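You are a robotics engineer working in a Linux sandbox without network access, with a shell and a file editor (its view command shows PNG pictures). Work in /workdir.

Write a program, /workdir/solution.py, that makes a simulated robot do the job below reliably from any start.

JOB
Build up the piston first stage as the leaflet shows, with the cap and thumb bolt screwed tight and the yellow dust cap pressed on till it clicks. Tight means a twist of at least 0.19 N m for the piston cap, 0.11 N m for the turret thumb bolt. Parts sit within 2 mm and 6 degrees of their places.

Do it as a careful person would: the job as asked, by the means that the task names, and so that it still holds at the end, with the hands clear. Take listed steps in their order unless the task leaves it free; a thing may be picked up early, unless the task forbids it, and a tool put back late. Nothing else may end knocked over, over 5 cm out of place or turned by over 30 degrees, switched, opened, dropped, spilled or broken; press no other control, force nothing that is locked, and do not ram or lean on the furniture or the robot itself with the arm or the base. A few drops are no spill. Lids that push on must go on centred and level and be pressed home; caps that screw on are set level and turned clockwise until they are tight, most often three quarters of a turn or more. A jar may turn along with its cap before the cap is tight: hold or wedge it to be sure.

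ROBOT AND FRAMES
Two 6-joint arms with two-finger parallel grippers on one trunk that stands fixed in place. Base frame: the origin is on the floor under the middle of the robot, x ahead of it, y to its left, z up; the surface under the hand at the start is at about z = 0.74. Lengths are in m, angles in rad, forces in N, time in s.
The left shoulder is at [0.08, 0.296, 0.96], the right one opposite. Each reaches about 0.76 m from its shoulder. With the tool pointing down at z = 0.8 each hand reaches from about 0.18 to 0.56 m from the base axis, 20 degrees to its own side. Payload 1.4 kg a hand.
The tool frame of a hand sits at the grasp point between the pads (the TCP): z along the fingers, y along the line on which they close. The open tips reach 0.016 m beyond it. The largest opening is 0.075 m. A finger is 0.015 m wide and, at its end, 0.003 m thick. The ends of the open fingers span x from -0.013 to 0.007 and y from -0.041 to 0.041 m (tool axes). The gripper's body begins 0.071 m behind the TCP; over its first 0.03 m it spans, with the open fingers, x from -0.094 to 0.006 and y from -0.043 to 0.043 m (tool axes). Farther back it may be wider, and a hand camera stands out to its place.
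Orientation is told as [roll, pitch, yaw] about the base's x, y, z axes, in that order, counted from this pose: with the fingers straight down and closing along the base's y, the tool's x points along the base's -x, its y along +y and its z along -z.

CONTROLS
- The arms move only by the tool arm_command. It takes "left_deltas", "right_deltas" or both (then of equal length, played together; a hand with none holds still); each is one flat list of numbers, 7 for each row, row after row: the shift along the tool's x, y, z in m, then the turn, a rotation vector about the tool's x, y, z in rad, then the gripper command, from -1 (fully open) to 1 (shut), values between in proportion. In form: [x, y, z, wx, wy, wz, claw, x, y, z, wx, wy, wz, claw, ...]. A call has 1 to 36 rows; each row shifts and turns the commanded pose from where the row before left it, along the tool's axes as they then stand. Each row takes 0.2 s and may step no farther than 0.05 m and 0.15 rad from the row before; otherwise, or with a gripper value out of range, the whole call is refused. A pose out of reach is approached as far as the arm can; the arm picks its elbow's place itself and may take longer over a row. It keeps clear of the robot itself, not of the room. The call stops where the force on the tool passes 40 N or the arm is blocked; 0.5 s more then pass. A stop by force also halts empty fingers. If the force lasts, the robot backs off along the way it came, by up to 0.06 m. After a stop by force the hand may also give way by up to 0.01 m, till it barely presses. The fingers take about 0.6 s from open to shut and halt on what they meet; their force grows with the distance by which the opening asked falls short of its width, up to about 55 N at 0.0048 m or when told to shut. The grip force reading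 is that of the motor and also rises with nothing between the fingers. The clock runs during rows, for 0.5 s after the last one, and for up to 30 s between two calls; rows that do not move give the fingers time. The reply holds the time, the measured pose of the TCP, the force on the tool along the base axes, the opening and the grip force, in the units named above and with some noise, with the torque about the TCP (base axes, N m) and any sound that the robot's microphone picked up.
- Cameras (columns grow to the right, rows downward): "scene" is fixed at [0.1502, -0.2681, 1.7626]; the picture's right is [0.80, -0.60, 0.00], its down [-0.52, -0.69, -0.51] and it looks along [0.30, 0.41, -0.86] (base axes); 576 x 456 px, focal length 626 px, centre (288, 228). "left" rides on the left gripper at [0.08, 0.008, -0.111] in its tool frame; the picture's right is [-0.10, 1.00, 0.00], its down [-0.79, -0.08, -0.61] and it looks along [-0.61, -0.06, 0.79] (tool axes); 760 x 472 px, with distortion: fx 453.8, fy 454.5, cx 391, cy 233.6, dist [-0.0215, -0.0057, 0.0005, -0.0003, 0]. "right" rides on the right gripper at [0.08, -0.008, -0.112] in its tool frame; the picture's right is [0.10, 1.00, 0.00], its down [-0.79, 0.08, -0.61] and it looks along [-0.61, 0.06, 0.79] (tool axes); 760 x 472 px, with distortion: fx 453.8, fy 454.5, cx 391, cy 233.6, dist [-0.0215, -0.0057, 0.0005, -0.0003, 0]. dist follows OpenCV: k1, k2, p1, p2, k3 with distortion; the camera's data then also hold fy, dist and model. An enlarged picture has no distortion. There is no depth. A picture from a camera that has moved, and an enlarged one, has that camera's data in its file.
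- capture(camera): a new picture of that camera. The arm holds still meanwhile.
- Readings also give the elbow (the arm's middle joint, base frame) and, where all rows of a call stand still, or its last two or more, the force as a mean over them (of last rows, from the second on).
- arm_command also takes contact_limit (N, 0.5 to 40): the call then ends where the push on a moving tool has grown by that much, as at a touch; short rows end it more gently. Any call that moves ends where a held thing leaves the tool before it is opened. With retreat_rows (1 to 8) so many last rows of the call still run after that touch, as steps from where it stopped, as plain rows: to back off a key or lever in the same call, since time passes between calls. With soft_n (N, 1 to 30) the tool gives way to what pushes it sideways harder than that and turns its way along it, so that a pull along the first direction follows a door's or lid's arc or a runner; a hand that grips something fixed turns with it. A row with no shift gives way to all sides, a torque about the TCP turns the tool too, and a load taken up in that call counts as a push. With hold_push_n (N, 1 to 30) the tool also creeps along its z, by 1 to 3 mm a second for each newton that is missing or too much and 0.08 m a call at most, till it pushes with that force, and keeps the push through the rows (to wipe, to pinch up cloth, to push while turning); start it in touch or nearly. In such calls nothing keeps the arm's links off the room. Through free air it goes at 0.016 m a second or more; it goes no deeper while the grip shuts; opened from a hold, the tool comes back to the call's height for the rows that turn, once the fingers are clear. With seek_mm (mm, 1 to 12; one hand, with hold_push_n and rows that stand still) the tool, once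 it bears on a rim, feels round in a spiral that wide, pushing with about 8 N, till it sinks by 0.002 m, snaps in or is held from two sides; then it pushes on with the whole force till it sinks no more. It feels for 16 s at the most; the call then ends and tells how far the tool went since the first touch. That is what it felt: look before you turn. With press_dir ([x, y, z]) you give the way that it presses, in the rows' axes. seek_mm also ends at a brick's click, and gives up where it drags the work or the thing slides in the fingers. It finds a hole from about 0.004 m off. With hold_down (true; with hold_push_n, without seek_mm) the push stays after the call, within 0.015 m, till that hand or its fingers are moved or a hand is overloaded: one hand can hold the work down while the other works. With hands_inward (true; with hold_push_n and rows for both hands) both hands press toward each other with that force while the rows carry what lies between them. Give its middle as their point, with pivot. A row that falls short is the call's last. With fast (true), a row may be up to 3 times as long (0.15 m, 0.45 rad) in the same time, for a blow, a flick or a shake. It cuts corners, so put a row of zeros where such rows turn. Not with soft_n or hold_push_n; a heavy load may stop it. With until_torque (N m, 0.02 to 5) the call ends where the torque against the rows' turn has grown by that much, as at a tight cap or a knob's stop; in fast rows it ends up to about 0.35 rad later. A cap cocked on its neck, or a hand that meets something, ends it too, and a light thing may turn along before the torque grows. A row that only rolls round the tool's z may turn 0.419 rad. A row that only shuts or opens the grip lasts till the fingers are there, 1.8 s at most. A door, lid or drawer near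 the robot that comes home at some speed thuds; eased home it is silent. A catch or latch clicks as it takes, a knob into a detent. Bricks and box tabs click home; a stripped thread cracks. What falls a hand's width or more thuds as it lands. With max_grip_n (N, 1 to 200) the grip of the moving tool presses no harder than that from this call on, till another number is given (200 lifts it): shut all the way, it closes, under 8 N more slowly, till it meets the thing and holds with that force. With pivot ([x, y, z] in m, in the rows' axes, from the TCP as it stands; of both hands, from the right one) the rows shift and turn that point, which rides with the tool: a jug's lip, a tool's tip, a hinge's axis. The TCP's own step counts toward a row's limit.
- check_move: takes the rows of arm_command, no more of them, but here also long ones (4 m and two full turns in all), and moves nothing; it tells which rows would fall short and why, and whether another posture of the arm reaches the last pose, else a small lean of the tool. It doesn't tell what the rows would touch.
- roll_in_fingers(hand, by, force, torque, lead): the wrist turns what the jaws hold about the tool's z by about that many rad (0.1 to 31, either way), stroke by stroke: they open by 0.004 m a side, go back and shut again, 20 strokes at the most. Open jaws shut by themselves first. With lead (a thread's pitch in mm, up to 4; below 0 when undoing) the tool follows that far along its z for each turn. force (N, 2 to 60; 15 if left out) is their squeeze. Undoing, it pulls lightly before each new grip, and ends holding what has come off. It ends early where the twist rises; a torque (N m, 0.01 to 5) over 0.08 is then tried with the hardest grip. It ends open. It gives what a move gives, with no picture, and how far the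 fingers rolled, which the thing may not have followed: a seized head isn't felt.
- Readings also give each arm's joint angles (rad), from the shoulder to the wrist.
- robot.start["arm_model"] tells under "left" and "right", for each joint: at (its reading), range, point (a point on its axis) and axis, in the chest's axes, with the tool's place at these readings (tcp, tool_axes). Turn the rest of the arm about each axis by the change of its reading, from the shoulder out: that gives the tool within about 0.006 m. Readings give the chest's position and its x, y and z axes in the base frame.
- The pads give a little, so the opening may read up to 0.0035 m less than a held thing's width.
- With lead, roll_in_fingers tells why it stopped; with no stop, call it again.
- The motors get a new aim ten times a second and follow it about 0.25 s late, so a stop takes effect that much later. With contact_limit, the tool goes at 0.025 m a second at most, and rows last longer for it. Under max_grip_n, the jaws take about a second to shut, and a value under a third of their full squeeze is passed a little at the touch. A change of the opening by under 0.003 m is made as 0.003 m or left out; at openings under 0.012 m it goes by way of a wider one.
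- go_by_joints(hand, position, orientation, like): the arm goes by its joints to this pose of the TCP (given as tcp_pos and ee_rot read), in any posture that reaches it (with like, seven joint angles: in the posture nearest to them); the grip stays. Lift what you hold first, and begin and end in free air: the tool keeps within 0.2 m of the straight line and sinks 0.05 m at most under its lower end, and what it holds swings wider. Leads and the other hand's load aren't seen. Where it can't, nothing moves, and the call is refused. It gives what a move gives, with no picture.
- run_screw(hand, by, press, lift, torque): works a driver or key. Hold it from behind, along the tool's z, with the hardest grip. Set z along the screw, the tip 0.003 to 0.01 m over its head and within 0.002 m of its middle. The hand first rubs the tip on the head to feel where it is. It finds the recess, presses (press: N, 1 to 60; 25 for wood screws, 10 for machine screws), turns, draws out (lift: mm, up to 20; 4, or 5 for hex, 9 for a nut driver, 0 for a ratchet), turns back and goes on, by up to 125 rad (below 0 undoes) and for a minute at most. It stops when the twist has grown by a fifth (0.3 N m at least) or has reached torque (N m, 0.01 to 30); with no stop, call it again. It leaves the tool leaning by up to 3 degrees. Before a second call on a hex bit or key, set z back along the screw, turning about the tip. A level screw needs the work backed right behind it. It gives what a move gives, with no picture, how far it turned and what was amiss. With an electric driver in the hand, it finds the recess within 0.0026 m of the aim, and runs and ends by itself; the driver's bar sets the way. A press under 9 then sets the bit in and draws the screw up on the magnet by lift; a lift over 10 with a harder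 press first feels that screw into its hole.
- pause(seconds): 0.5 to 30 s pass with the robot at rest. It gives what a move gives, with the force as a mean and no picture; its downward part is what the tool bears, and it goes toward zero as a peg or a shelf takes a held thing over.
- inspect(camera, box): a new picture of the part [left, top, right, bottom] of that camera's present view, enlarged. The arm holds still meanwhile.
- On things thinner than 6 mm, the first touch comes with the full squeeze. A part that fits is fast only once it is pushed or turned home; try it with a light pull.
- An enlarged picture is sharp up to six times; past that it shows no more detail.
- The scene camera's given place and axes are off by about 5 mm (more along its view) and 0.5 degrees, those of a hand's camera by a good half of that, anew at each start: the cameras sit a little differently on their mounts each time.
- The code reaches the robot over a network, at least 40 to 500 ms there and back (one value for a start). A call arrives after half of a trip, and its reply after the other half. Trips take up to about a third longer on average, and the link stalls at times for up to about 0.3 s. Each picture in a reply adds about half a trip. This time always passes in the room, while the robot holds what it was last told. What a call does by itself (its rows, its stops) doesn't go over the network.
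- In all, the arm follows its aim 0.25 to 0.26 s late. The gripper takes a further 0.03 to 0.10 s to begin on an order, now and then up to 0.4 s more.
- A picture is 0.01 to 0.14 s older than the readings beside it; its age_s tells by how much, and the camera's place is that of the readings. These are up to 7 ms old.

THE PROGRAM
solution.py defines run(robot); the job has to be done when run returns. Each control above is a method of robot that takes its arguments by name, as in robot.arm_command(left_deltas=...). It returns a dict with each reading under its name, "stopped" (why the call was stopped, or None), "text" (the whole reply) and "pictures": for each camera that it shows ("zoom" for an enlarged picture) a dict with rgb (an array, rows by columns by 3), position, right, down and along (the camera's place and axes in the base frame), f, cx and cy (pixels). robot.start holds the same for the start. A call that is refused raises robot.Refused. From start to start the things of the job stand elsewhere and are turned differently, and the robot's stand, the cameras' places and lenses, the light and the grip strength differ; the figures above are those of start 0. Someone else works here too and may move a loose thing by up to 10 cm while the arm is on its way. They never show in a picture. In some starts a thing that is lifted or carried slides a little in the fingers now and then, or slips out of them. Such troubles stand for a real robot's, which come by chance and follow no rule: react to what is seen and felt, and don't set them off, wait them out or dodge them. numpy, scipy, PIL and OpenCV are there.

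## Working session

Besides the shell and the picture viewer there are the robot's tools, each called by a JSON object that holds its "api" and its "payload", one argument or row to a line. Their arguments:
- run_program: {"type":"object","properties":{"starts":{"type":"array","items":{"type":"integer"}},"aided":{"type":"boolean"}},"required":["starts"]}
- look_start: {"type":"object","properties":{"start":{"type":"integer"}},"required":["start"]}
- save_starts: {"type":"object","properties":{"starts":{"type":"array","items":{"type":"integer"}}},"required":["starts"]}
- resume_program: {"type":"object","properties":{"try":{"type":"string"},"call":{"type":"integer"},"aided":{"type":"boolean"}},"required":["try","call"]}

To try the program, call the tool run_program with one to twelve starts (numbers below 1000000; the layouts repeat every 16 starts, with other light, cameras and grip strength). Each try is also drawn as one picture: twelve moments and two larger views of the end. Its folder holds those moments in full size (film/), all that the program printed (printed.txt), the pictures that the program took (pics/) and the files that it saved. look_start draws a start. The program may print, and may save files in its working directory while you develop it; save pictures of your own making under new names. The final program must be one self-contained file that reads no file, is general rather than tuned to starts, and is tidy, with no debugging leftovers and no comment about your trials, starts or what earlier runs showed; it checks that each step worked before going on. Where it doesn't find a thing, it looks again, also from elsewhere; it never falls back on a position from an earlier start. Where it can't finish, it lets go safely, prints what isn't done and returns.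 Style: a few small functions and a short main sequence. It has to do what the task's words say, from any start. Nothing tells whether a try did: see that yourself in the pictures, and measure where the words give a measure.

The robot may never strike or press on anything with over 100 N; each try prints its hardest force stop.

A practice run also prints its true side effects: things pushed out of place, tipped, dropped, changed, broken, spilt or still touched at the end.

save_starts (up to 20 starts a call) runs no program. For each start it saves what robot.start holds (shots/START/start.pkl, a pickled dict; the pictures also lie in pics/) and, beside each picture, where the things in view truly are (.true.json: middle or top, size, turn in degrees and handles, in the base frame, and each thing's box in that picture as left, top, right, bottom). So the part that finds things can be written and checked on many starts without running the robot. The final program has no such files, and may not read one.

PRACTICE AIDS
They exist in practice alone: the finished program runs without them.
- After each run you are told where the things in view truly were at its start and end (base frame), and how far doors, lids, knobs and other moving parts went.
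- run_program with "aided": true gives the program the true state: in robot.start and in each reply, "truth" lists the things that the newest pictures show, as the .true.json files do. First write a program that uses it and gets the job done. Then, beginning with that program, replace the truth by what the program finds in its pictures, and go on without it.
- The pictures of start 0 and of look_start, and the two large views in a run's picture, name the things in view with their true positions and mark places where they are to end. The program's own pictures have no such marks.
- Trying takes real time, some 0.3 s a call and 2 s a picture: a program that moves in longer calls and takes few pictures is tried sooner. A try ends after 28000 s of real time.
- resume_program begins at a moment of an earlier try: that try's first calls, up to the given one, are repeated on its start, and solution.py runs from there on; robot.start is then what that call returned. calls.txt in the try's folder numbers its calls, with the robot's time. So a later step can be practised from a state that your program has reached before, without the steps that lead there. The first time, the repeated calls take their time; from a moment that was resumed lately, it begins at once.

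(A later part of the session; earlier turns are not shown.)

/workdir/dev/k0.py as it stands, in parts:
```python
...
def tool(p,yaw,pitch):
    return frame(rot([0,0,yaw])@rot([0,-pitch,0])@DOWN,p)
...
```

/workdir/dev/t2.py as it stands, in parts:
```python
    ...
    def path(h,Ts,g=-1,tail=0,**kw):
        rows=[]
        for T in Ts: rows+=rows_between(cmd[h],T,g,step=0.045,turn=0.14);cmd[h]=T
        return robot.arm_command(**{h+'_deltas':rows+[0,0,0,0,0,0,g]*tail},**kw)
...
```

{"api": "run_program", "payload": {
  "starts": [2,10,3],
  "aided": true
}}

```text
start 2: the program ran to its end; ended at 85 s after 60 calls; force stops 0; side effects: none; picture: runs/005_start2/film.png
truly, at the start (base frame, m): valve seat middle [0.539, 0.128, 0.759], turned 127.0 degrees; spring shim middle [0.335, 0.16, 0.761], turned -90.0 degrees; main spring middle [0.31, -0.056, 0.765], turned -171.0 degrees; piston middle [0.356, 0.339, 0.762], turned 124.0 degrees; swivel washer middle [0.33, -0.155, 0.761], turned -90.0 degrees; port turret middle [0.368, -0.274, 0.762], turned 174.0 degrees; piston cap middle [0.4, 0.198, 0.772], turned 25.0 degrees; turret thumb bolt middle [0.426, -0.211, 0.763], turned -106.0 degrees; inlet dust cap middle [0.482, -0.15, 0.761], turned -59.0 degrees; first stage body middle [0.43, -0.03, 0.794], turned -90.0 degrees; first stage job board middle [0.405, -0.03, 0.755], turned -90.0 degrees; first stage leaflet middle [0.673, 0.021, 0.873], turned -89.0 degrees
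truly, at the end (base frame, m): valve seat middle [0.488, 0.072, 0.759], turned 126.0 degrees; spring shim middle [0.335, 0.16, 0.761], turned -90.0 degrees; main spring middle [0.31, -0.056, 0.765], turned -171.0 degrees; piston middle [0.356, 0.339, 0.762], turned 124.0 degrees; swivel washer middle [0.33, -0.155, 0.761], turned -90.0 degrees; port turret middle [0.368, -0.274, 0.762], turned 174.0 degrees; piston cap middle [0.4, 0.198, 0.772], turned -28.0 degrees; turret thumb bolt middle [0.426, -0.211, 0.763], turned -106.0 degrees; inlet dust cap middle [0.482, -0.15, 0.761], turned -59.0 degrees; first stage body middle [0.43, -0.03, 0.794], turned -90.0 degrees; first stage job board middle [0.405, -0.03, 0.755], turned -90.0 degrees; first stage leaflet middle [0.673, 0.021, 0.873], turned -89.0 degrees; blue hose middle [0.552, -0.455, 0.744]
1 8 1 [ 2.7  3.1 -4.4  3.8 -2.3 -0.4] [ 0.8  0.5 -0.3]
1 8 1 [ 1.1 -1.3  1.4  3.   1.   0.7] [-0.3  1.2 -0.1]
1 8 1 [ 1.9 -0.6  7.3 -2.8 -2.9 -2.5] [-0.8  1.5 -1.8]
1 8 1 [-4.1 -4.3 11.1 -5.   0.6 -1.6] [-2.7  0.  -1.2]
1 8 1 [-1.1  0.9 -2.9 -2.6  3.2  1.5] [ 1.1 -1.   0.7]
1 6 2 [-1.3  8.2  4.5 -4.4  2.4  0.9] [-1.   0.6 -4.7]
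1 6 2 [-0.4  4.5  4.7  2.2 -2.4 -3.1] [-2.1  1.3 -3.6]
1 6 2 [-1.   0.8  1.4 -3.1  1.9  2.7] [-0.  -0.3 -0.6]
1 6 2 [-1.6  4.  -2.2  2.3 -0.2  0.6] [-0.7 -0.5 -1.3]
1 6 2 [-0.3  4.5  8.4 -2.   0.8 -1.1] [-2.   1.8 -4.4]
1.6 12 1 [-2.5  0.9 -2.2 -2.   0.1 -3.7] [ 0.2 -1.5  0.4]
1.6 12 1 [-0.7  3.3  8.4 -4.7  3.1 -2.1] [-1.3  1.5 -3.7]
1.6 12 1 [-1.   0.3 -1.9  5.  -0.3  0.1] [-0.8  0.   0.1]
1.6 12 1 [ 0.2 -1.1  2.6  2.3 -0.8 -3.7] [-0.8  0.9 -0.5]
1.6 12 1 [-2.4  3.1 -6.1  0.9  2.7  0.1] [ 0.6 -1.5  0.4]

start 10: the program ran to its end; ended at 69 s after 60 calls; force stops 0; side effects: none; picture: runs/005_start10/film.png
truly, at the start (base frame, m): valve seat middle [0.207, -0.051, 0.748], turned -143.0 degrees; spring shim middle [0.285, 0.11, 0.761], turned -90.0 degrees; main spring middle [0.317, 0.036, 0.765], turned -71.0 degrees; piston middle [0.269, -0.059, 0.773], turned 23.0 degrees; swivel washer middle [0.28, -0.205, 0.761], turned -90.0 degrees; port turret middle [0.245, -0.292, 0.762], turned -17.0 degrees; piston cap middle [0.277, 0.196, 0.772], turned -40.0 degrees; turret thumb bolt middle [0.413, -0.203, 0.763], turned -77.0 degrees; inlet dust cap middle [0.413, -0.266, 0.761], turned -102.0 degrees; first stage body middle [0.38, -0.08, 0.794], turned -90.0 degrees; first stage job board middle [0.355, -0.08, 0.755], turned -90.0 degrees; first stage leaflet middle [0.629, -0.136, 0.873], turned -95.0 degrees
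truly, at the end (base frame, m): valve seat middle [0.207, -0.051, 0.748], turned -143.0 degrees; spring shim middle [0.285, 0.11, 0.761], turned -90.0 degrees; main spring middle [0.317, 0.036, 0.765], turned -71.0 degrees; piston middle [0.269, -0.059, 0.773], turned 23.0 degrees; swivel washer middle [0.28, -0.205, 0.761], turned -90.0 degrees; port turret middle [0.245, -0.292, 0.762], turned -17.0 degrees; piston cap middle [0.277, 0.196, 0.772], turned -40.0 degrees; turret thumb bolt middle [0.413, -0.203, 0.763], turned -77.0 degrees; inlet dust cap middle [0.413, -0.266, 0.761], turned -102.0 degrees; first stage body middle [0.38, -0.08, 0.794], turned -90.0 degrees; first stage job board middle [0.355, -0.08, 0.755], turned -90.0 degrees; first stage leaflet middle [0.629, -0.136, 0.873], turned -95.0 degrees
1 8 1 [ -11.4 -105.7 -309.9  415.1    7.5   -0.7] [ -9.2   4.8 115.8]
1 8 1 [ -16.5 -109.3 -304.6  421.    12.5    1.7] [-12.1   5.8 115.3]
1 8 1 [  -3.7 -106.1 -292.2  413.1   11.2   14.4] [ -9.1  10.3 110.4]
1 8 1 [ -14.4 -104.3 -306.4  419.6   10.4   13.3] [-11.3   5.  113.8]
1 8 1 [ -15.9  -97.1 -320.   429.3    6.5   -5.1] [-11.6   4.5 114.3]
1 6 2 [ -10.   -98.9 -318.   414.2    8.1   -1.4] [ -7.5   3.9 115.6]
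1 6 2 [ -12.2  -94.3 -331.5  416.2    7.9   -6.3] [ -6.2   1.2 117.8]
1 6 2 [ -18.8  -97.9 -335.6  417.7   -0.2   -6.7] [ -9.2  -2.2 120.7]
1 6 2 [ -18.1  -93.  -327.8  429.9    5.4   -2. ] [-11.    1.6 115. ]
1 6 2 [ -10.5  -89.6 -341.6  422.8    8.   -20.5] [ -4.6   1.4 118.6]
1.6 12 1 [ -16.6  -87.6 -356.4  428.5    2.5  -20.5] [ -6.4  -2.3 122. ]
1.6 12 1 [ -25.  -105.4 -342.   416.3    2.4  -16.9] [ -9.6  -4.9 126.3]
1.6 12 1 [ -21.6 -101.7 -340.6  410.7    3.8  -15.4] [ -7.8  -4.3 124.5]
1.6 12 1 [ -18.2 -110.6 -340.6  412.8    1.8  -15.5] [ -6.9  -3.4 128.4]
1.6 12 1 [ -21.2 -110.8 -346.   414.7    7.5  -16.1] [ -7.1  -3.7 130. ]

start 3: the program crashed; ended at 22 s after 28 calls; force stops 0; side effects: none; picture: runs/005_start3/film.png
truly, at the start (base frame, m): valve seat middle [0.642, 0.141, 0.759], turned -149.0 degrees; spring shim middle [0.435, 0.21, 0.761], turned -90.0 degrees; main spring middle [0.336, 0.091, 0.753], turned -84.0 degrees; piston middle [0.417, 0.089, 0.773], turned -7.0 degrees; swivel washer middle [0.43, -0.105, 0.761], turned -90.0 degrees; port turret middle [0.417, -0.24, 0.762], turned -36.0 degrees; piston cap middle [0.622, 0.048, 0.772], turned 178.0 degrees; turret thumb bolt middle [0.505, 0.208, 0.763], turned 110.0 degrees; inlet dust cap middle [0.418, -0.059, 0.761], turned -82.0 degrees; first stage body middle [0.53, 0.02, 0.794], turned -90.0 degrees; first stage job board middle [0.505, 0.02, 0.755], turned -90.0 degrees
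truly, at the end (base frame, m): valve seat middle [0.642, 0.141, 0.759], turned -149.0 degrees; spring shim middle [0.435, 0.21, 0.761], turned -90.0 degrees; main spring middle [0.336, 0.091, 0.753], turned -84.0 degrees; piston middle [0.417, 0.089, 0.773], turned -7.0 degrees; swivel washer middle [0.43, -0.105, 0.761], turned -90.0 degrees; port turret middle [0.417, -0.24, 0.762], turned -36.0 degrees; piston cap middle [0.622, 0.048, 0.772], turned 178.0 degrees; turret thumb bolt middle [0.505, 0.208, 0.763], turned 110.0 degrees; inlet dust cap middle [0.418, -0.059, 0.761], turned -82.0 degrees; first stage body middle [0.53, 0.02, 0.794], turned -90.0 degrees; first stage job board middle [0.505, 0.02, 0.755], turned -90.0 degrees; first stage leaflet middle [0.787, -0.018, 0.873], turned -90.0 degrees
Traceback (most recent call last):
  File "solution.py", line 74, in run
    zoom(h,pic,P,max(truth[n]['size'])*0.6+0.05,n,r)
    ~~~~^^^^^^^^^^^^^^^^^^^^^^^^^^^^^^^^^^^^^^^^^^^^
  File "solution.py", line 54, in zoom
    z=robot.inspect(camera=cam,box=[float(u[0]-hw),float(u[1]-hh),float(u[0]+hw),float(u[1]+hh)])['pictures']['zoom']
      ~~~~~~~~~~~~~^^^^^^^^^^^^^^^^^^^^^^^^^^^^^^^^^^^^^^^^^^^^^^^^^^^^^^^^^^^^^^^^^^^^^^^^^^^^^^
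Refused: -63.4487611257839 is not a number from 0 to 760
```

```bash
cd /workdir; ls -la --time-style=full-iso runs/00[567]*/film.png runs/00[567]*/solution.py
```

```text
-rw-r--r-- 1 agent agent 1243026 1970-01-01 00:00:00.000000000 +0000 runs/005_start10/film.png
-rw-r--r-- 1 agent agent    4294 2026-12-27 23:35:11.963702293 +0000 runs/005_start10/solution.py
-rw-r--r-- 1 agent agent 1375048 1970-01-01 00:00:00.000000000 +0000 runs/005_start2/film.png
-rw-r--r-- 1 agent agent    4294 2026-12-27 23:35:09.096542904 +0000 runs/005_start2/solution.py
-rw-r--r-- 1 agent agent 1103230 1970-01-01 00:00:00.000000000 +0000 runs/005_start3/film.png
-rw-r--r-- 1 agent agent    4294 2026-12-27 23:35:11.781417464 +0000 runs/005_start3/solution.py
```

```bash
cd /workdir
python3 - <<'EOF'
import pickle,cv2,numpy as np
for s in (2,10):
    truth,shots=pickle.load(open(f'/workdir/runs/005_start{s}/shots.pkl','rb'))
    ims=[cv2.resize(x['pic']['rgb'][::-1,::-1],(570,354)) for x in shots if x['cam']!='scene']
    while len(ims)%3: ims.append(ims[0]*0)
    W=np.vstack([np.hstack(ims[i:i+3]) for i in range(0,len(ims),3)])
    cv2.imwrite(f'/workdir/m{s}.png',W[...,::-1])
EOF
```

```text
(no output)
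```

View /workdir/m2.png

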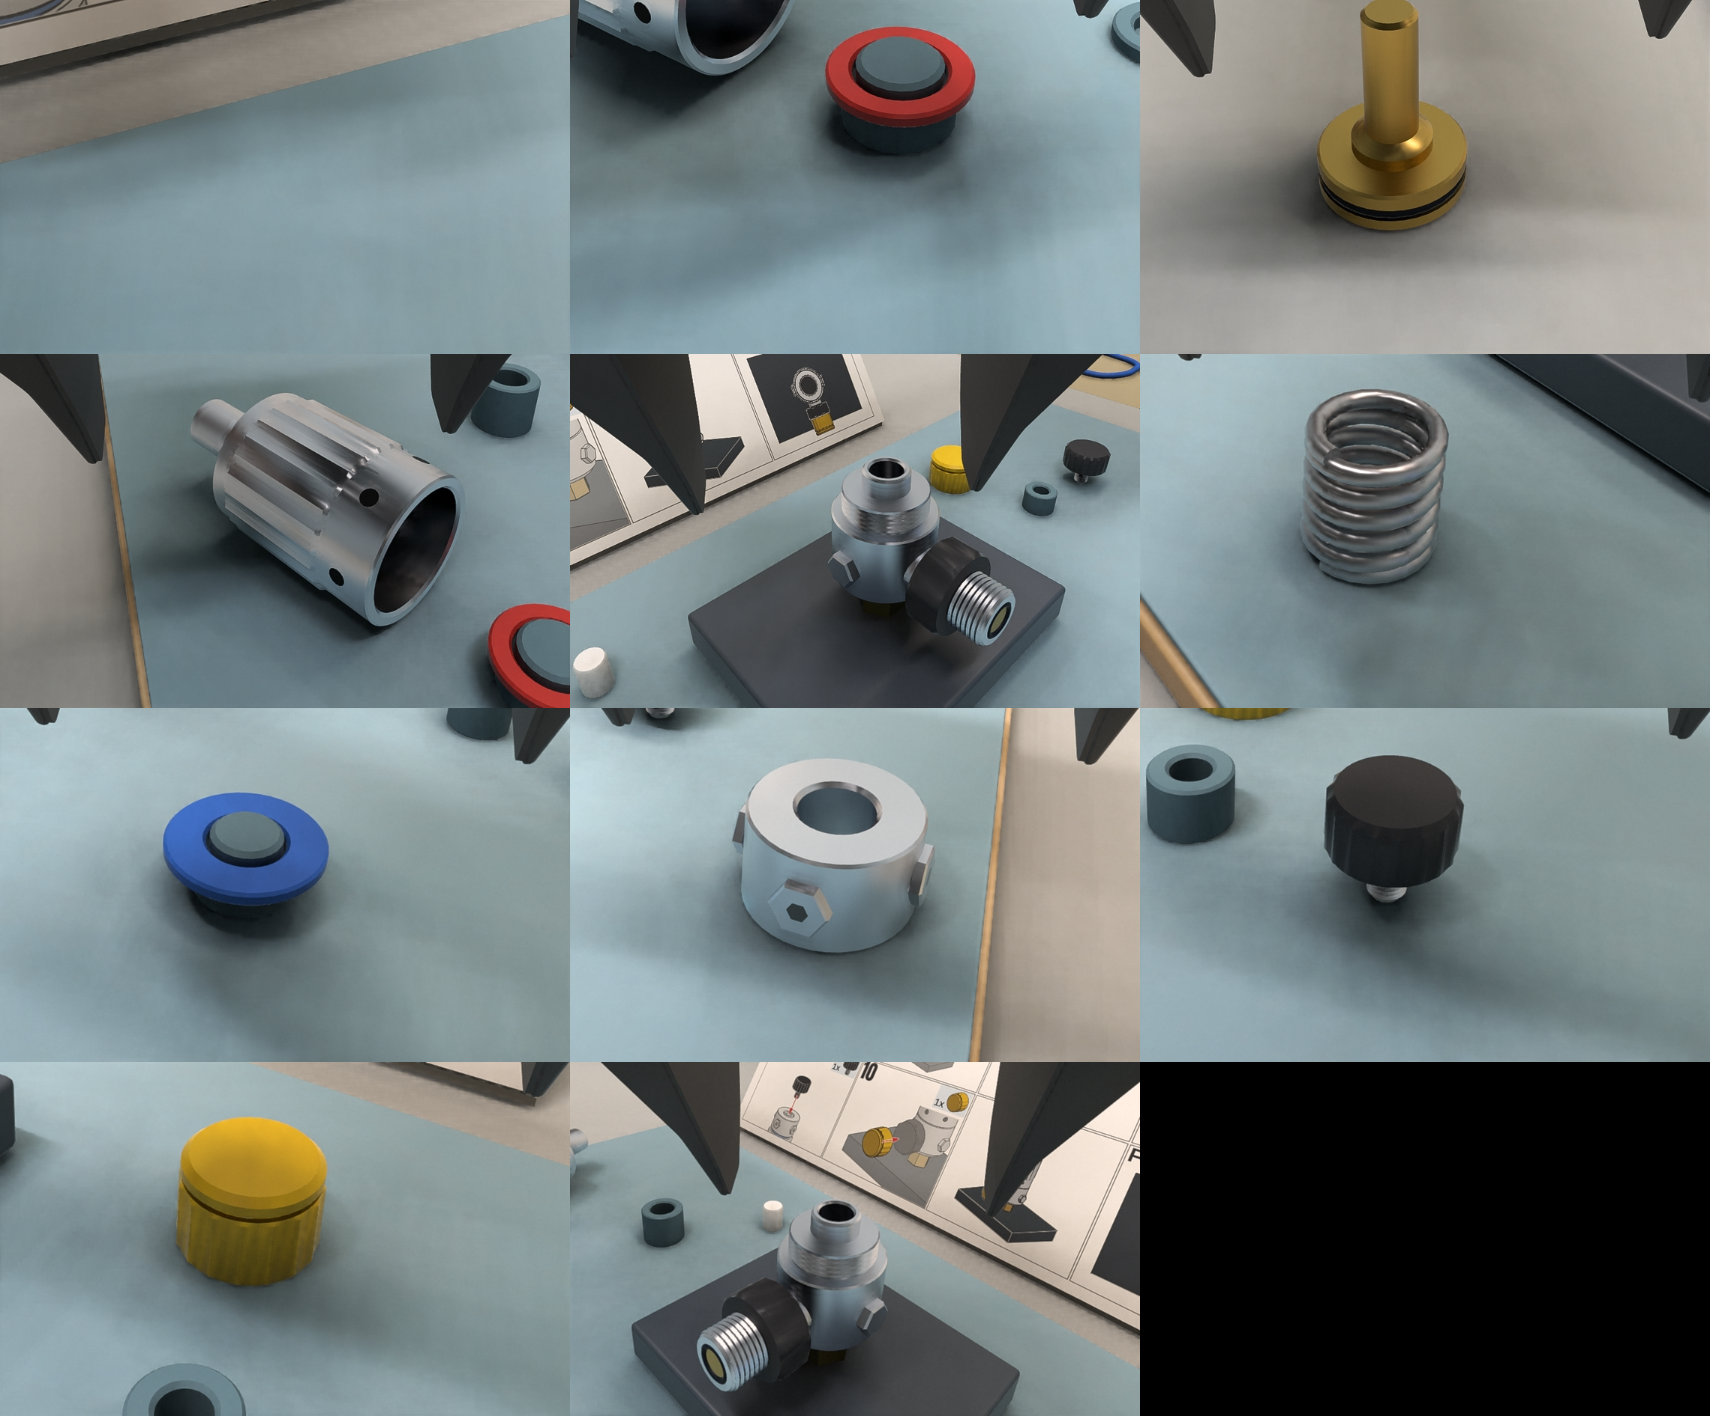

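View /workdir/runs/005_start10/film.png

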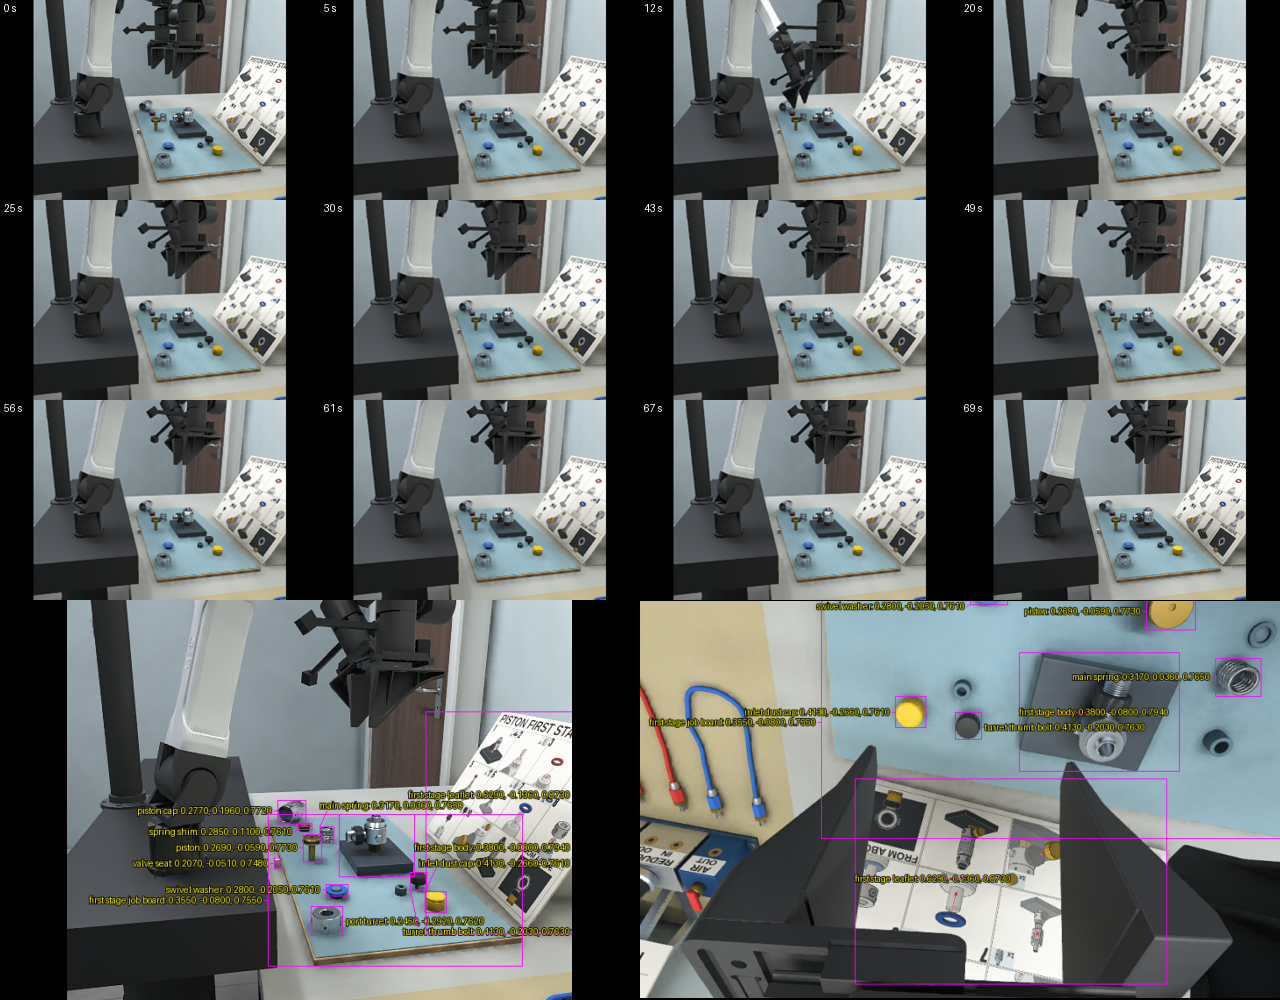

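```bash
cd /workdir
cat > dev/meas.py <<'EOF'
# rectify a scene zoom onto the plane through the part axis facing the camera, with a mm grid (silhouette widths are exact; heights of rim ends exact)
import pickle,cv2,numpy as np,sys
def rect(pic,C,half,hz,k=10,ax=None):
    C=np.array(C);v=C-pic['position'];up=np.array([0,0,1.]) if ax is None else np.array(ax)
    side=np.cross(v,up);side/=np.linalg.norm(side)
    a,b=np.meshgrid(np.arange(-half*k,half*k)/k,-np.arange(-hz*k,hz*k)/k)
    P=C+(a[...,None]*side+b[...,None]*up)/1000-pic['position']
    z=P@pic['along'];u=pic['cx']-.5+pic['f']*(P@pic['right'])/z;w=pic['cy']-.5+pic['f']*(P@pic['down'])/z
    im=cv2.remap(pic['rgb'],u.astype('f4'),w.astype('f4'),cv2.INTER_CUBIC)
    for x in range(0,im.shape[1],5*k): im[:8,x]=(255,0,0);im[-8:,x]=(255,0,0)
    for y in range(0,im.shape[0],5*k): im[y,:8]=(255,0,0);im[y,-8:]=(255,0,0)
    return im
truth,shots=pickle.load(open('/workdir/runs/005_start10/shots.pkl','rb'))
truth2,shots2=pickle.load(open('/workdir/runs/005_start2/shots.pkl','rb'))
ims=[]
for n,(t,s) in [('valve seat',(truth2,shots2)),('spring shim',(truth,shots)),('main spring',(truth2,shots2)),('piston',(truth,shots)),('swivel washer',(truth2,shots2)),('port turret',(truth,shots)),('turret thumb bolt',(truth2,shots2)),('inlet dust cap',(truth2,shots2))]:
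    p=[x for x in s if x['cam']=='scene' and x['tag']==n][0]['pic']
    v=np.array(t[n]['centre'])-p['position'];print(n,np.degrees(np.arcsin(-v[2]/np.linalg.norm(v))))
    ims.append(rect(p,t[n]['centre'],25,35,8))
cv2.imwrite('/workdir/m.png',np.vstack([np.hstack(ims[:4]),np.hstack(ims[4:])])[...,::-1])
EOF
python3 dev/meas.py
```

```text
valve seat 20.865602860442106
spring shim 18.43055035082278
main spring 27.263689719207797
piston 21.231501102111267
swivel washer 30.480789572935187
port turret 29.53989803820524
turret thumb bolt 30.214240360670416
inlet dust cap 27.39120101664367
```

View /workdir/m.png

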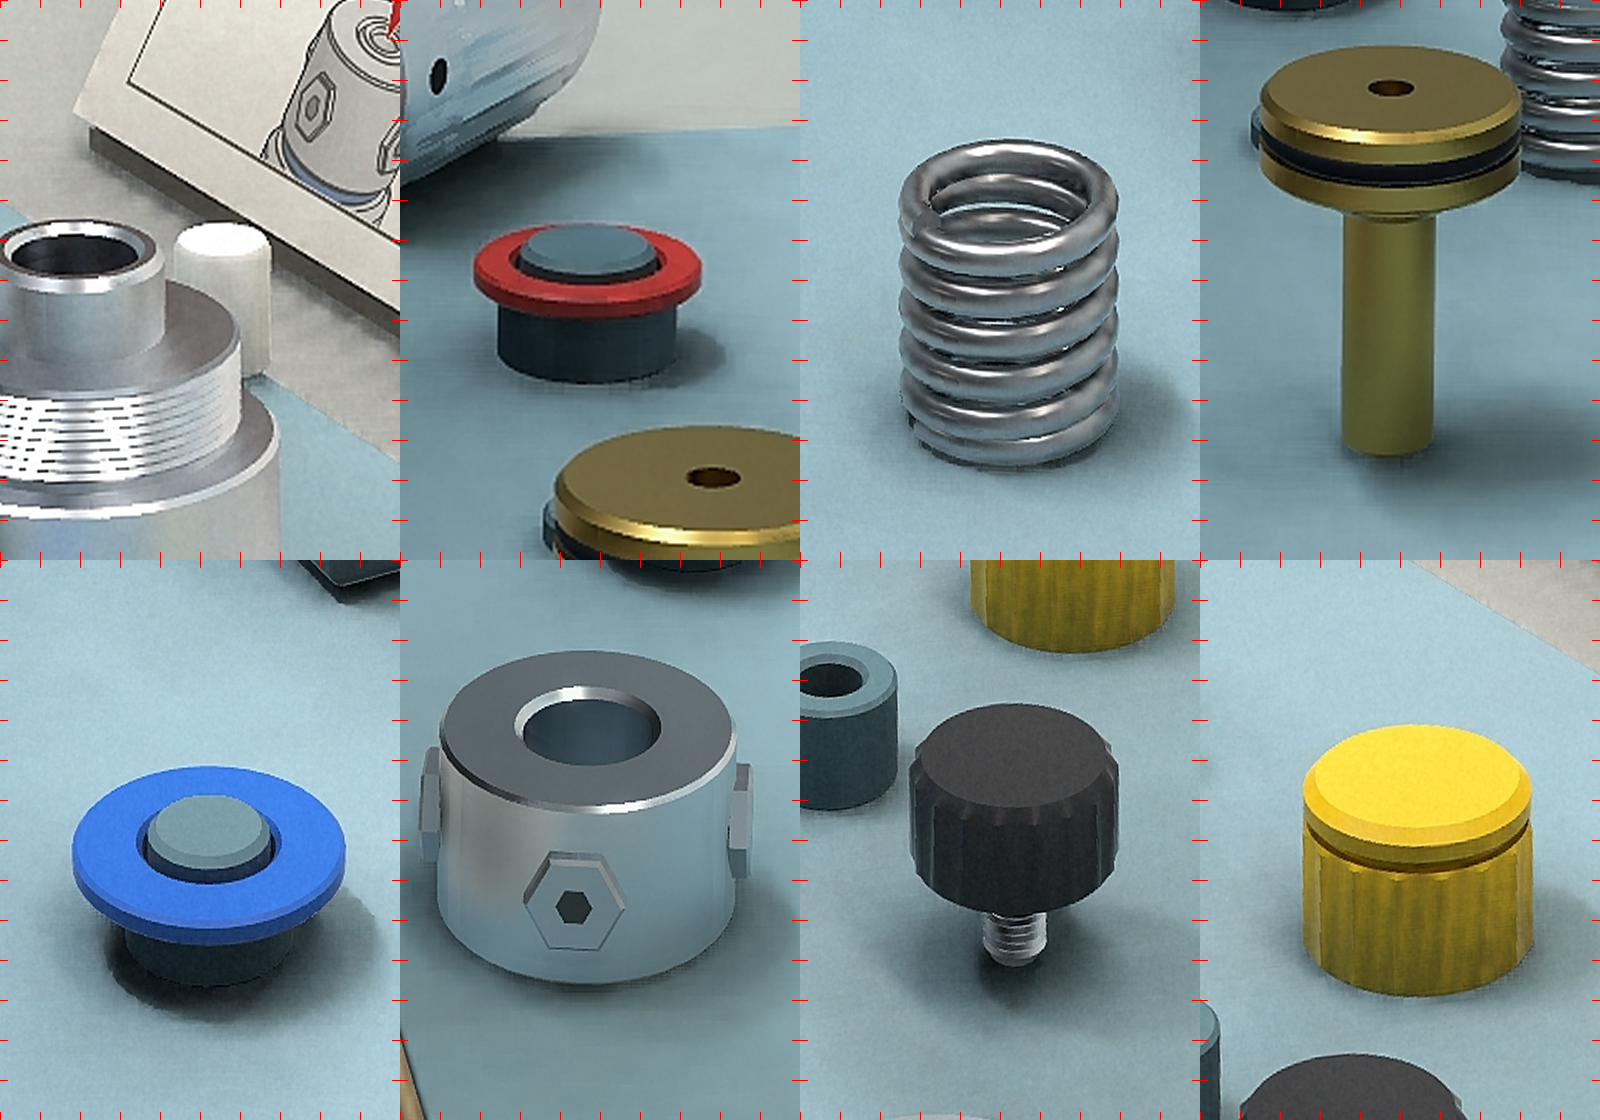

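```bash
cd /workdir; cat > /tmp/a.py <<'EOF'
exec(open('/workdir/dev/meas.py').read().split("ims=[]")[0])
p=[x for x in shots if x['cam']=='scene' and x['tag']=='first stage body'][0]['pic']
v=np.array(truth['first stage body']['centre'])-p['position'];print(np.degrees(np.arcsin(-v[2]/np.linalg.norm(v))),np.degrees(np.arctan2(v[1],v[0])))
a=rect(p,[0.38,-0.08,0.801],80,60,8)
cv2.imwrite('/workdir/m.png',a[...,::-1])
EOF
python3 /tmp/a.py
```

```text
19.743013507702823 71.36393577232184
```

View /workdir/m.png

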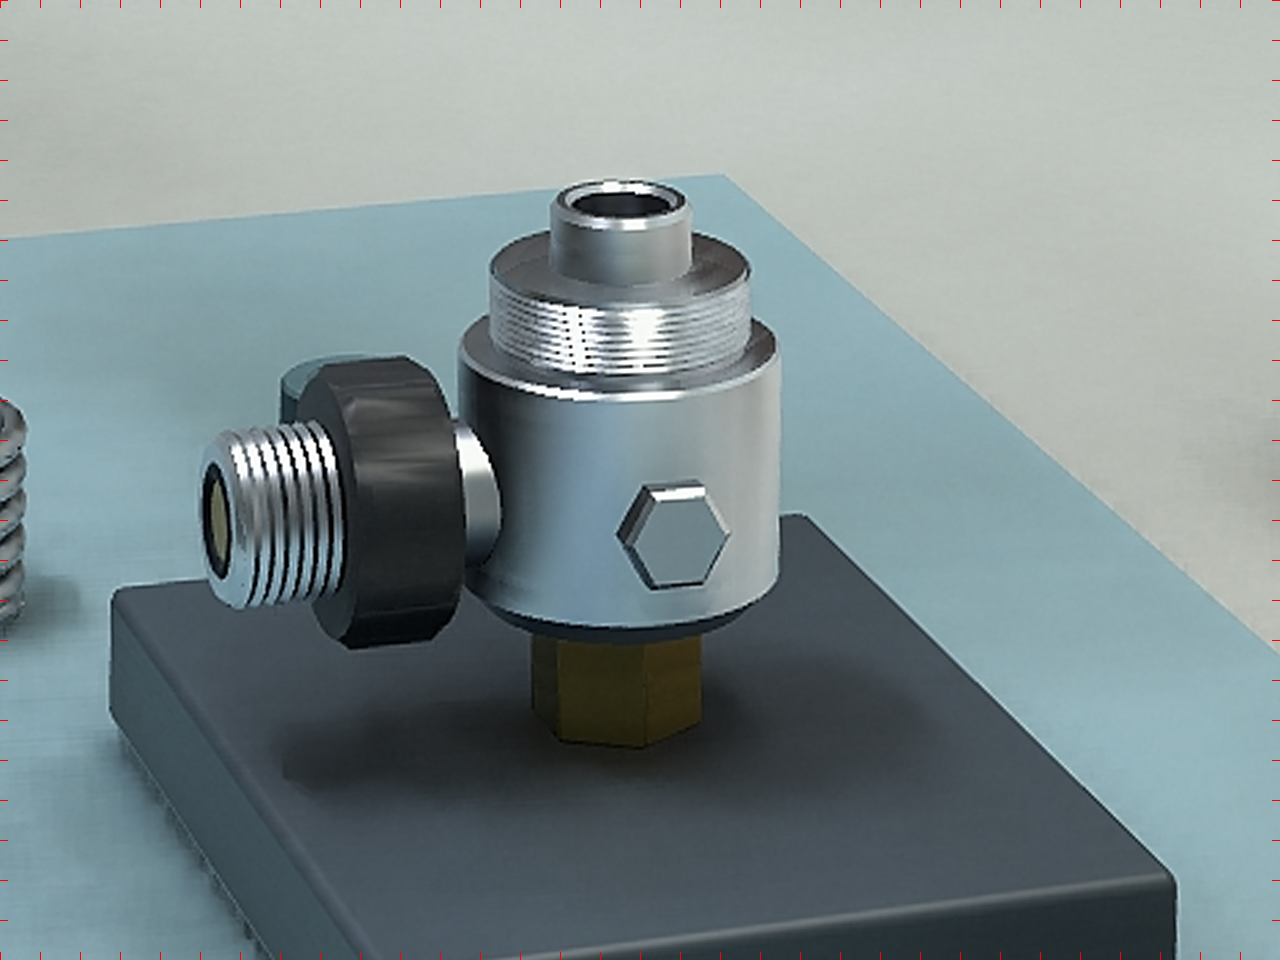

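```bash
cd /workdir; cat > dev/v0.py <<'EOF'
import cv2
import numpy as np
from scipy.spatial.transform import Rotation
MM = 0.001
def rot(v): return Rotation.from_rotvec(v).as_matrix()
def frame(R=np.eye(3), p=(0, 0, 0)):
    T = np.eye(4); T[:3, :3] = R; T[:3, 3] = p; return T
def apply(T, P): return P @ T[:3, :3].T + T[:3, 3]
def unit(v): return v / (np.linalg.norm(v, axis=-1, keepdims=True) + 1e-12)
inv = np.linalg.inv

class Turned:
    """A solid of revolution. The section runs anticlockwise in (r, z) mm; a third number weights that rim (default 1)."""
    def __init__(self, section, place=np.eye(4)):
        self.weight = np.array([v[2] if len(v) > 2 else float(v[0] > 0) for v in section])
        self.rz = np.array([v[:2] for v in section], float) * MM
        self.place = place
        self.z0 = self.rz[:, 1].min() - MM
        cells = np.round((self.rz - [0, self.z0]) / (0.1 * MM)).astype(np.int32)
        grid = np.zeros(cells.max(0)[::-1] + 10, np.uint8)
        self.grid = cv2.erode(cv2.fillPoly(grid, [cells], 1), np.ones((3, 3), np.uint8))
    def inside(self, P):
        P = apply(inv(self.place), P)
        i = np.clip((P[..., 2] - self.z0) / (0.1 * MM) + .5, 0, self.grid.shape[0] - 1).astype(int)
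        j = np.clip(np.hypot(P[..., 0], P[..., 1]) / (0.1 * MM) + .5, 0, self.grid.shape[1] - 1).astype(int)
        return self.grid[i, j] > 0
    def outline(self, eye, step):
        eye = apply(inv(self.place), eye); out = []
        for k, ((r, z), w) in enumerate(zip(self.rz, self.weight)):
            if w > 0:
                a = np.linspace(0, 2 * np.pi, max(10, int(2 * np.pi * r / step)), endpoint=False)
                c, s = np.cos(a), np.sin(a)
                out.append(np.c_[r * c, r * s, z + 0 * a, -s, c, 0 * a, w + 0 * a, k + 0 * a])
            r1, z1 = self.rz[(k + 1) % len(self.rz)]
            if z1 - z > 1.4 * MM and r > 0:
                slope = (r1 - r) / (z1 - z)
                c = (r + slope * (eye[2] - z)) / np.hypot(eye[0], eye[1])
                n = max(1, int((z1 - z) / step)); t = (np.arange(n) + .5) / n
                for a in (np.arctan2(eye[1], eye[0]) + np.array([1, -1]) * np.arccos(c) if abs(c) < 1 else []):
                    p, q = (np.array([u * np.cos(a), u * np.sin(a), v]) for u, v in ((r, z), (r1, z1)))
                    out.append(np.c_[p + t[:, None] * (q - p), np.tile(unit(q - p), (n, 1)), 1 + 0 * t, 100 + k + 0 * t])
        out = np.vstack(out)
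        return np.c_[apply(self.place, out[:, :3]), out[:, 3:6] @ self.place[:3, :3].T, out[:, 6:]]

class Block:
    """An upright box between two corners, in mm."""
    def __init__(self, low, high, weight=1):
        self.low, self.high, self.weight = np.array(low) * MM, np.array(high) * MM, weight
    def inside(self, P):
        return ((P > self.low + 0.1 * MM) & (P < self.high - 0.1 * MM)).all(-1)
    def outline(self, eye, step):
        (x0, y0, _), (x1, y1, z) = self.low, self.high
        corners = np.array([[x0, y0, z], [x1, y0, z], [x1, y1, z], [x0, y1, z]]); out = []
        for k, (p, q) in enumerate(zip(corners, np.roll(corners, -1, 0))):
            n = int(np.linalg.norm(q - p) / step / 2); t = (np.arange(n) + .5) / n
            out.append(np.c_[p + t[:, None] * (q - p), np.tile(unit(q - p), (n, 1)), self.weight + 0 * t, k + 0 * t])
        return np.vstack(out)

def ring(ro, ri, h, co, ci):
    return [(ri + ci, 0), (ro - co, 0, 0), (ro, co), (ro, h - co), (ro - co, h), (ri + ci, h), (ri, h - ci), (ri, ci)]
INLET = frame(rot([0, -np.pi / 2, 0]), [0, 0, 50 * MM])
SHAPES = {
 'seat': [Turned([(0, 0), (5.2, 0), (6, .8), (6, 15.2), (5.2, 16), (0, 16)])],
 'shim': [Turned(ring(14.4, 9.4, 3, .5, .3))],
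 'washer': [Turned(ring(17, 8.3, 3, .5, .6))],
 'spring': [Turned([(10, 0, 0), (12, 0, 0), (13.6, 1.8, .5), (13.6, 26.2, 0), (13.2, 27.4), (10.5, 27.4), (10, 26, 0)])],
 'piston': [Turned([(0, 0), (4.8, 0), (5.8, 1), (5.8, 30.5, .3), (8.5, 33.5), (8.5, 36), (15.5, 36, .5), (16.25, 36.7), (16.25, 39), (16.25, 42), (16.25, 44.2), (15.4, 45), (2.8, 45), (2.8, 40, 0), (0, 40)])],
 'cap': [Turned([(17.5, 0), (20.2, 0), (21, .8), (21, 15, 0), (21.3, 17, 0), (21.3, 50, 0), (21, 52, 0), (21, 55), (19, 57), (7.5, 57, .5), (7.5, 81.2), (6.7, 82), (4.5, 82), (4.5, 70, 0), (0, 70), (0, 50), (17, 50, 0), (17, .5, 0)])],
 'turret': [Turned(ring(18.5, 8.25, 22, .8, .8))],
 'bolt': [Turned([(0, 0), (3.2, 0, .5), (3.9, .8, .5), (3.9, 11, .3), (12, 11, .3), (12.9, 12), (12.9, 23.5, 0), (11.5, 25), (0, 25)])],
 'dust': [Turned([(11.8, 0), (14.2, 0), (14.2, 15.5, .5), (14.2, 16.8), (14.2, 18.7), (12.9, 20), (0, 20), (0, 16), (11.8, 16, 0)])],
 'body': [Turned([(0, 20), (9, 20, 0), (9, 21, 0), (9, 21.01, 0), (0, 21.02), (0, 36), (16.5, 36, 0), (20, 39.5), (20, 67), (19, 68), (16.25, 68, .3), (16.25, 77.7, 0), (16, 78), (8.75, 78, .5), (8.75, 85.2), (8, 86), (7.3, 86), (6.4, 85.1), (6.4, 50, 0), (0, 50)][5:]),
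          Turned([(0, 18), (9, 18, 0), (9, 24, 0), (16, 24, 0), (17.8, 26, 0), (17.8, 36, 0), (16, 38, .3), (11.3, 38, .3), (11.3, 51.5, 0), (10, 53, .5), (7.7, 53), (5.5, 53), (0, 53)], INLET),
          Block((-50, -65, 4), (50, 65, 20), .5)],
}

class View:
    def __init__(self, pic):
        self.rgb = pic['rgb']; self.f = pic['f']; self.c = np.array([pic['cx'], pic['cy']]) - 0.5
        self.pose = frame(Rotation.from_matrix(np.c_[pic['right'], pic['down'], pic['along']]).as_matrix(), pic['position'])
        img = cv2.GaussianBlur(16 * np.sqrt(self.rgb.astype(np.float32) + 8), (0, 0), 1.1)
        self.gx, self.gy = (cv2.Sobel(img, cv2.CV_32F, a, 1 - a, scale=1 / 8) for a in (1, 0))
    def pixels(self, P, pose=None):
        P = apply(inv(self.pose if pose is None else pose), P)
        return self.c + self.f * P[..., :2] / np.maximum(P[..., 2:], 0.01)
    def edges(self, uv, normal, reach):
        s = np.arange(-reach - 1, reach + 2)
        xy = (uv[:, None] + s[:, None] * normal[:, None]).astype(np.float32)
        gx, gy = (cv2.remap(g, xy[..., 0], xy[..., 1], cv2.INTER_LINEAR) for g in (self.gx, self.gy))
        nx, ny = normal[:, 0, None, None], normal[:, 1, None, None]
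        across, along = np.linalg.norm(gx * nx + gy * ny, axis=2), np.linalg.norm(gx * ny - gy * nx, axis=2)
        a, b, c = across[:, :-2], across[:, 1:-1], across[:, 2:]
        power = np.maximum(b - 2 * along[:, 1:-1] - 0.6, 0) * (b >= a) * (b > c)
        return s[1:-1] + 0.5 * (a - c) / np.minimum(a - 2 * b + c, -1e-6) * (power > 0), power / (power + 2)

class Item:
    def __init__(self, name, pose, sigma=(0.01, 0.01, 0.01, 0.1, 0.1, 0.1)):
        self.name, self.pose, self.sigma, self.solids = name, pose, np.array(sigma), SHAPES[name]

def contour(view, item, others, spacing=6):
    eye = view.pose[:3, 3]
    step = spacing * np.linalg.norm(item.pose[:3, 3] - eye) / view.f
    pts = np.vstack([np.c_[o, np.full(len(o), k)] for k, o in enumerate(s.outline(apply(inv(item.pose), eye), step) for s in item.solids)])
    uv = view.pixels(apply(item.pose, pts[:, :3]))
    pts = pts[((uv > 3) & (uv < np.array(view.rgb.shape[1::-1]) - 4)).all(1)]
    P = apply(item.pose, pts[:, :3])
    rays = P[:, None] + unit(eye - P)[:, None] * (np.linspace(0.7, 9.5, 48) ** 2 * MM)[:, None]
    seen = np.ones(len(P), bool)
    for other in others:
        local = apply(inv(other.pose), rays)
        for solid in other.solids:
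            seen &= ~solid.inside(local).any(1)
    return pts[seen]

def normals(view, pose, pts):
    uv = view.pixels(apply(pose, pts[:, :3]))
    t = unit(view.pixels(apply(pose, pts[:, :3] + 1e-4 * pts[:, 3:6])) - uv)
    return uv, t[:, ::-1] * [1, -1]

def locate(view, item, others, reach):
    """Slides the item's outline over the picture and returns the best shift's pose."""
    pts = contour(view, item, others); uv, n = normals(view, item.pose, pts)
    k = 3; maps = []
    for a in np.arange(8) * np.pi / 8:
        g = np.linalg.norm(view.gx * np.cos(a) + view.gy * np.sin(a), axis=2) - 1.5 * np.linalg.norm(view.gx * np.sin(a) - view.gy * np.cos(a), axis=2)
        g = np.maximum(g - .6, 0); g = cv2.dilate(g / (g + 2), np.ones((5, 5), np.uint8))
        g = cv2.resize(g, None, fx=1 / k, fy=1 / k, interpolation=cv2.INTER_AREA)
        maps.append(g - 0.6 * cv2.blur(g, (9, 9)))
    m = int(reach * view.f / np.linalg.norm(item.pose[:3, 3] - view.pose[:3, 3]) / k)
    maps = np.pad(np.array(maps), ((0, 0), (m, m + 1), (m, m + 1)))
    score = np.zeros((2 * m + 1, 2 * m + 1))
    for (u, v), b, w in zip((uv / k).astype(int), np.round(np.arctan2(n[:, 1], n[:, 0]) * 8 / np.pi).astype(int) % 8, pts[:, 6]):
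        score += w * maps[b, v:v + 2 * m + 1, u:u + 2 * m + 1]
    dv, du = (np.array(np.unravel_index(score.argmax(), score.shape)) - m) * k
    eye = view.pose[:3, 3]; ray = apply(inv(view.pose), item.pose[:3, 3])
    axis = np.cross(unit(ray), unit(ray + ray[2] / view.f * np.array([du, dv, 0])))
    R = rot(view.pose[:3, :3] @ axis)
    return frame(R, eye - R @ eye) @ item.pose

def nudge(T, x): return T @ frame(rot(x[3:]), x[:3])
def fit(view, item, others, widths=(8, 6, 4, 3, 2, 1.5, 1.2, 1.2)):
    x = np.zeros(6); start = item.pose
    for k, width in enumerate(widths):
        if k % 3 == 0: pts = contour(view, item, others)
        uv, n = normals(view, item.pose, pts)
        s, power = view.edges(uv, n, int(3 * width) + 1)
        like = power * np.exp(-0.5 * (s / width) ** 2)
        best = like.argmax(1); rows = np.arange(len(s))
        e, w = s[rows, best], like[rows, best] * pts[:, 6]
        J = np.stack([((view.pixels(apply(nudge(start, x + d), pts[:, :3])) - uv) * n).sum(1) for d in np.eye(6) * 1e-5], 1) / 1e-5
        W = w / (2 * width) ** 2
        H = J.T @ (W[:, None] * J) + np.diag(item.sigma ** -2.)
        x += np.linalg.solve(H, J.T @ (W * e) - x / item.sigma ** 2)
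        item.pose = nudge(start, x)
    return w.sum() / pts[:, 6].sum(), pts, e, like[rows, best]

def draw(view, items, scale=1):
    im = cv2.resize(view.rgb, None, fx=scale, fy=scale, interpolation=cv2.INTER_CUBIC)
    for it in items:
        pts = contour(view, it, items); uv, n = normals(view, it.pose, pts)
        s, p = view.edges(uv, n, 4); ok = (p * np.exp(-.5 * (s / 1.2) ** 2)).max(1)
        for (u, v), o in zip((uv + .5) * scale - .5, ok):
            cv2.circle(im, (int(u * 16), int(v * 16)), 14, (0, 255, 0) if o > .25 else (255, 0, 255), -1, cv2.LINE_AA, 4)
    return im
NAMES = {'valve seat': 'seat', 'spring shim': 'shim', 'main spring': 'spring', 'piston': 'piston', 'swivel washer': 'washer', 'port turret': 'turret', 'piston cap': 'cap', 'turret thumb bolt': 'bolt', 'inlet dust cap': 'dust', 'first stage body': 'body'}
EOF
cat > dev/cal1.py <<'EOF'
import sys,pickle,time; sys.path.insert(0,'/workdir/dev')
from v0 import *
def load():
  out=[]
  for s in (2,10):
    truth,shots=pickle.load(open(f'/workdir/runs/005_start{s}/shots.pkl','rb'))
    for x in shots:
        if s==10 and x['cam']!='scene': continue
        n=NAMES[x['tag']];t=truth[x['tag']];v=View(x['pic']);h=t['size'][2]
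        if n=='seat' and x['cam']!='scene': continue
        best=None
        for yaw in (np.arange(0,360,12) if n=='cap' else [0]):
            R=rot([0,0,np.radians(yaw)])@rot([0,np.radians(t['tilt']),0])
            it=Item(n,frame(R,np.array(t['centre'])-R[:,2]*h/2))
            if x['cam']=='scene': it.sigma=np.array([.003]*3+[.03]*3)
            it.pose=locate(v,it,[it],0.03 if x['cam']!='scene' else 0.015)
            r=fit(v,it,[it]);r=fit(v,it,[it])
            if best is None or r[0]>best[0]: best=(r[0],it)
        it=best[1]
        out.append((s,x['cam'],v,it))
        print(s,x['cam'],n,round(best[0],2),((apply(it.pose,np.array([0,0,h/2]))-t['centre'])*1000).round(1),it.pose[:3,2].round(3))
  return out
def crop(v,it,W=420,H=380):
    uv=v.pixels(apply(it.pose,contour(v,it,[it])[:,:3]));c=(uv.min(0)+uv.max(0))/2;k=min(W/(np.ptp(uv[:,0])+20),H/(np.ptp(uv[:,1])+20),2.5)
    im=cv2.getRectSubPix(draw(v,[it],k),(W,H),tuple(map(float,c*k)))
    return im if v.pose[2,1]<0 else im[::-1,::-1]
def sheet(ims,cols,name='/workdir/m.png'):
    ims=list(ims)
    while len(ims)%cols: ims.append(ims[0]*0)
    cv2.imwrite(name,np.vstack([np.hstack(ims[i:i+cols]) for i in range(0,len(ims),cols)])[...,::-1])
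if __name__=='__main__':
    out=load()
    pickle.dump([(s,c,v,it.name,it.pose) for s,c,v,it in out],open('/tmp/cal1.pkl','wb'))
    sheet([crop(v,it) for s,c,v,it in out if c!='scene' or (s==2 and it.name in('seat','cap'))],4)
EOF
time python3 dev/cal1.py
```

```text
2 scene seat 0.4 [ 2.  -1.9 -2.6] [ 0.002 -0.011  1.   ]
2 scene shim 0.54 [ 1.  -2.4 -1.9] [-0.005 -0.005  1.   ]
2 scene spring 0.52 [-0.6 -4.2 -0.4] [-0.014 -0.026  1.   ]
2 scene piston 0.51 [ 1.4 -3.7 -2.1] [ 0.011  0.034 -0.999]
2 scene washer 0.62 [-0.2 -2.6 -0.2] [-0.001  0.003  1.   ]
2 scene turret 0.53 [ -7.2 -12.1   7.5] [-0.009 -0.002  1.   ]
2 scene cap 0.53 [ 3.3  3.1 -4.4] [ 0.892  0.451 -0.001]
2 scene bolt 0.53 [ 3.5  1.8 -3.6] [-0.004  0.001  1.   ]
2 scene dust 0.7 [ 2.  -0.9 -2.3] [-0.006  0.     1.   ]
2 scene body 0.55 [-1.5 -5.6  0.1] [ 0.009 -0.002  1.   ]
2 left shim 0.59 [  3.1 -13.   16.5] [-0.111  0.013  0.994]
2 left piston 0.43 [ 2.   6.2 19.3] [ 0.136  0.057 -0.989]
2 left cap 0.45 [ 8.4 -8.5 14.1] [0.906 0.405 0.119]
2 left body 0.42 [  4.  -20.8  16.1] [-0.092  0.036  0.995]
2 right spring 0.48 [-3.1 12.3  4.7] [-0.019 -0.09   0.996]
2 right washer 0.61 [ 1.6 10.9  3.7] [-0.    -0.06   0.998]
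2 right turret 0.61 [2.5 5.5 5.7] [-0.034 -0.054  0.998]
2 right bolt 0.59 [ 9.5 10.5  0.3] [-0.04  -0.056  0.998]
2 right dust 0.56 [ 5.8 10.3  2.2] [-0.025 -0.067  0.997]
2 right body 0.37 [ 0.4 13.5  3.6] [ 0.013 -0.054  0.998]
10 scene seat 0.52 [-0.6  1.2  1.9] [-0.004 -0.018  1.   ]
10 scene shim 0.53 [-1.4  1.8  0.5] [ 0.01  -0.005  1.   ]
10 scene spring 0.53 [-1.9  2.1 -0.3] [ 0.03  -0.026  0.999]
10 scene piston 0.57 [-1.5 -0.3  1.6] [ 0.009 -0.017  1.   ]
10 scene washer 0.58 [-0.2  7.9 -1. ] [0.013 0.003 1.   ]
10 scene turret 0.69 [-1.7  0.   3.6] [ 0.011 -0.007  1.   ]
10 scene cap 0.53 [-0.3  7.2 -1.5] [ 0.624  0.782 -0.001]
10 scene bolt 0.46 [-1.6  6.9 -2.2] [0.036 0.054 0.998]
10 scene dust 0.58 [-1.6  7.6 -2.8] [0.02  0.001 1.   ]
10 scene body 0.52 [-1.3  5.2 -2.3] [0.019 0.001 1.   ]
real	0m17.694s
user	0m15.656s
sys	0m2.165s
```

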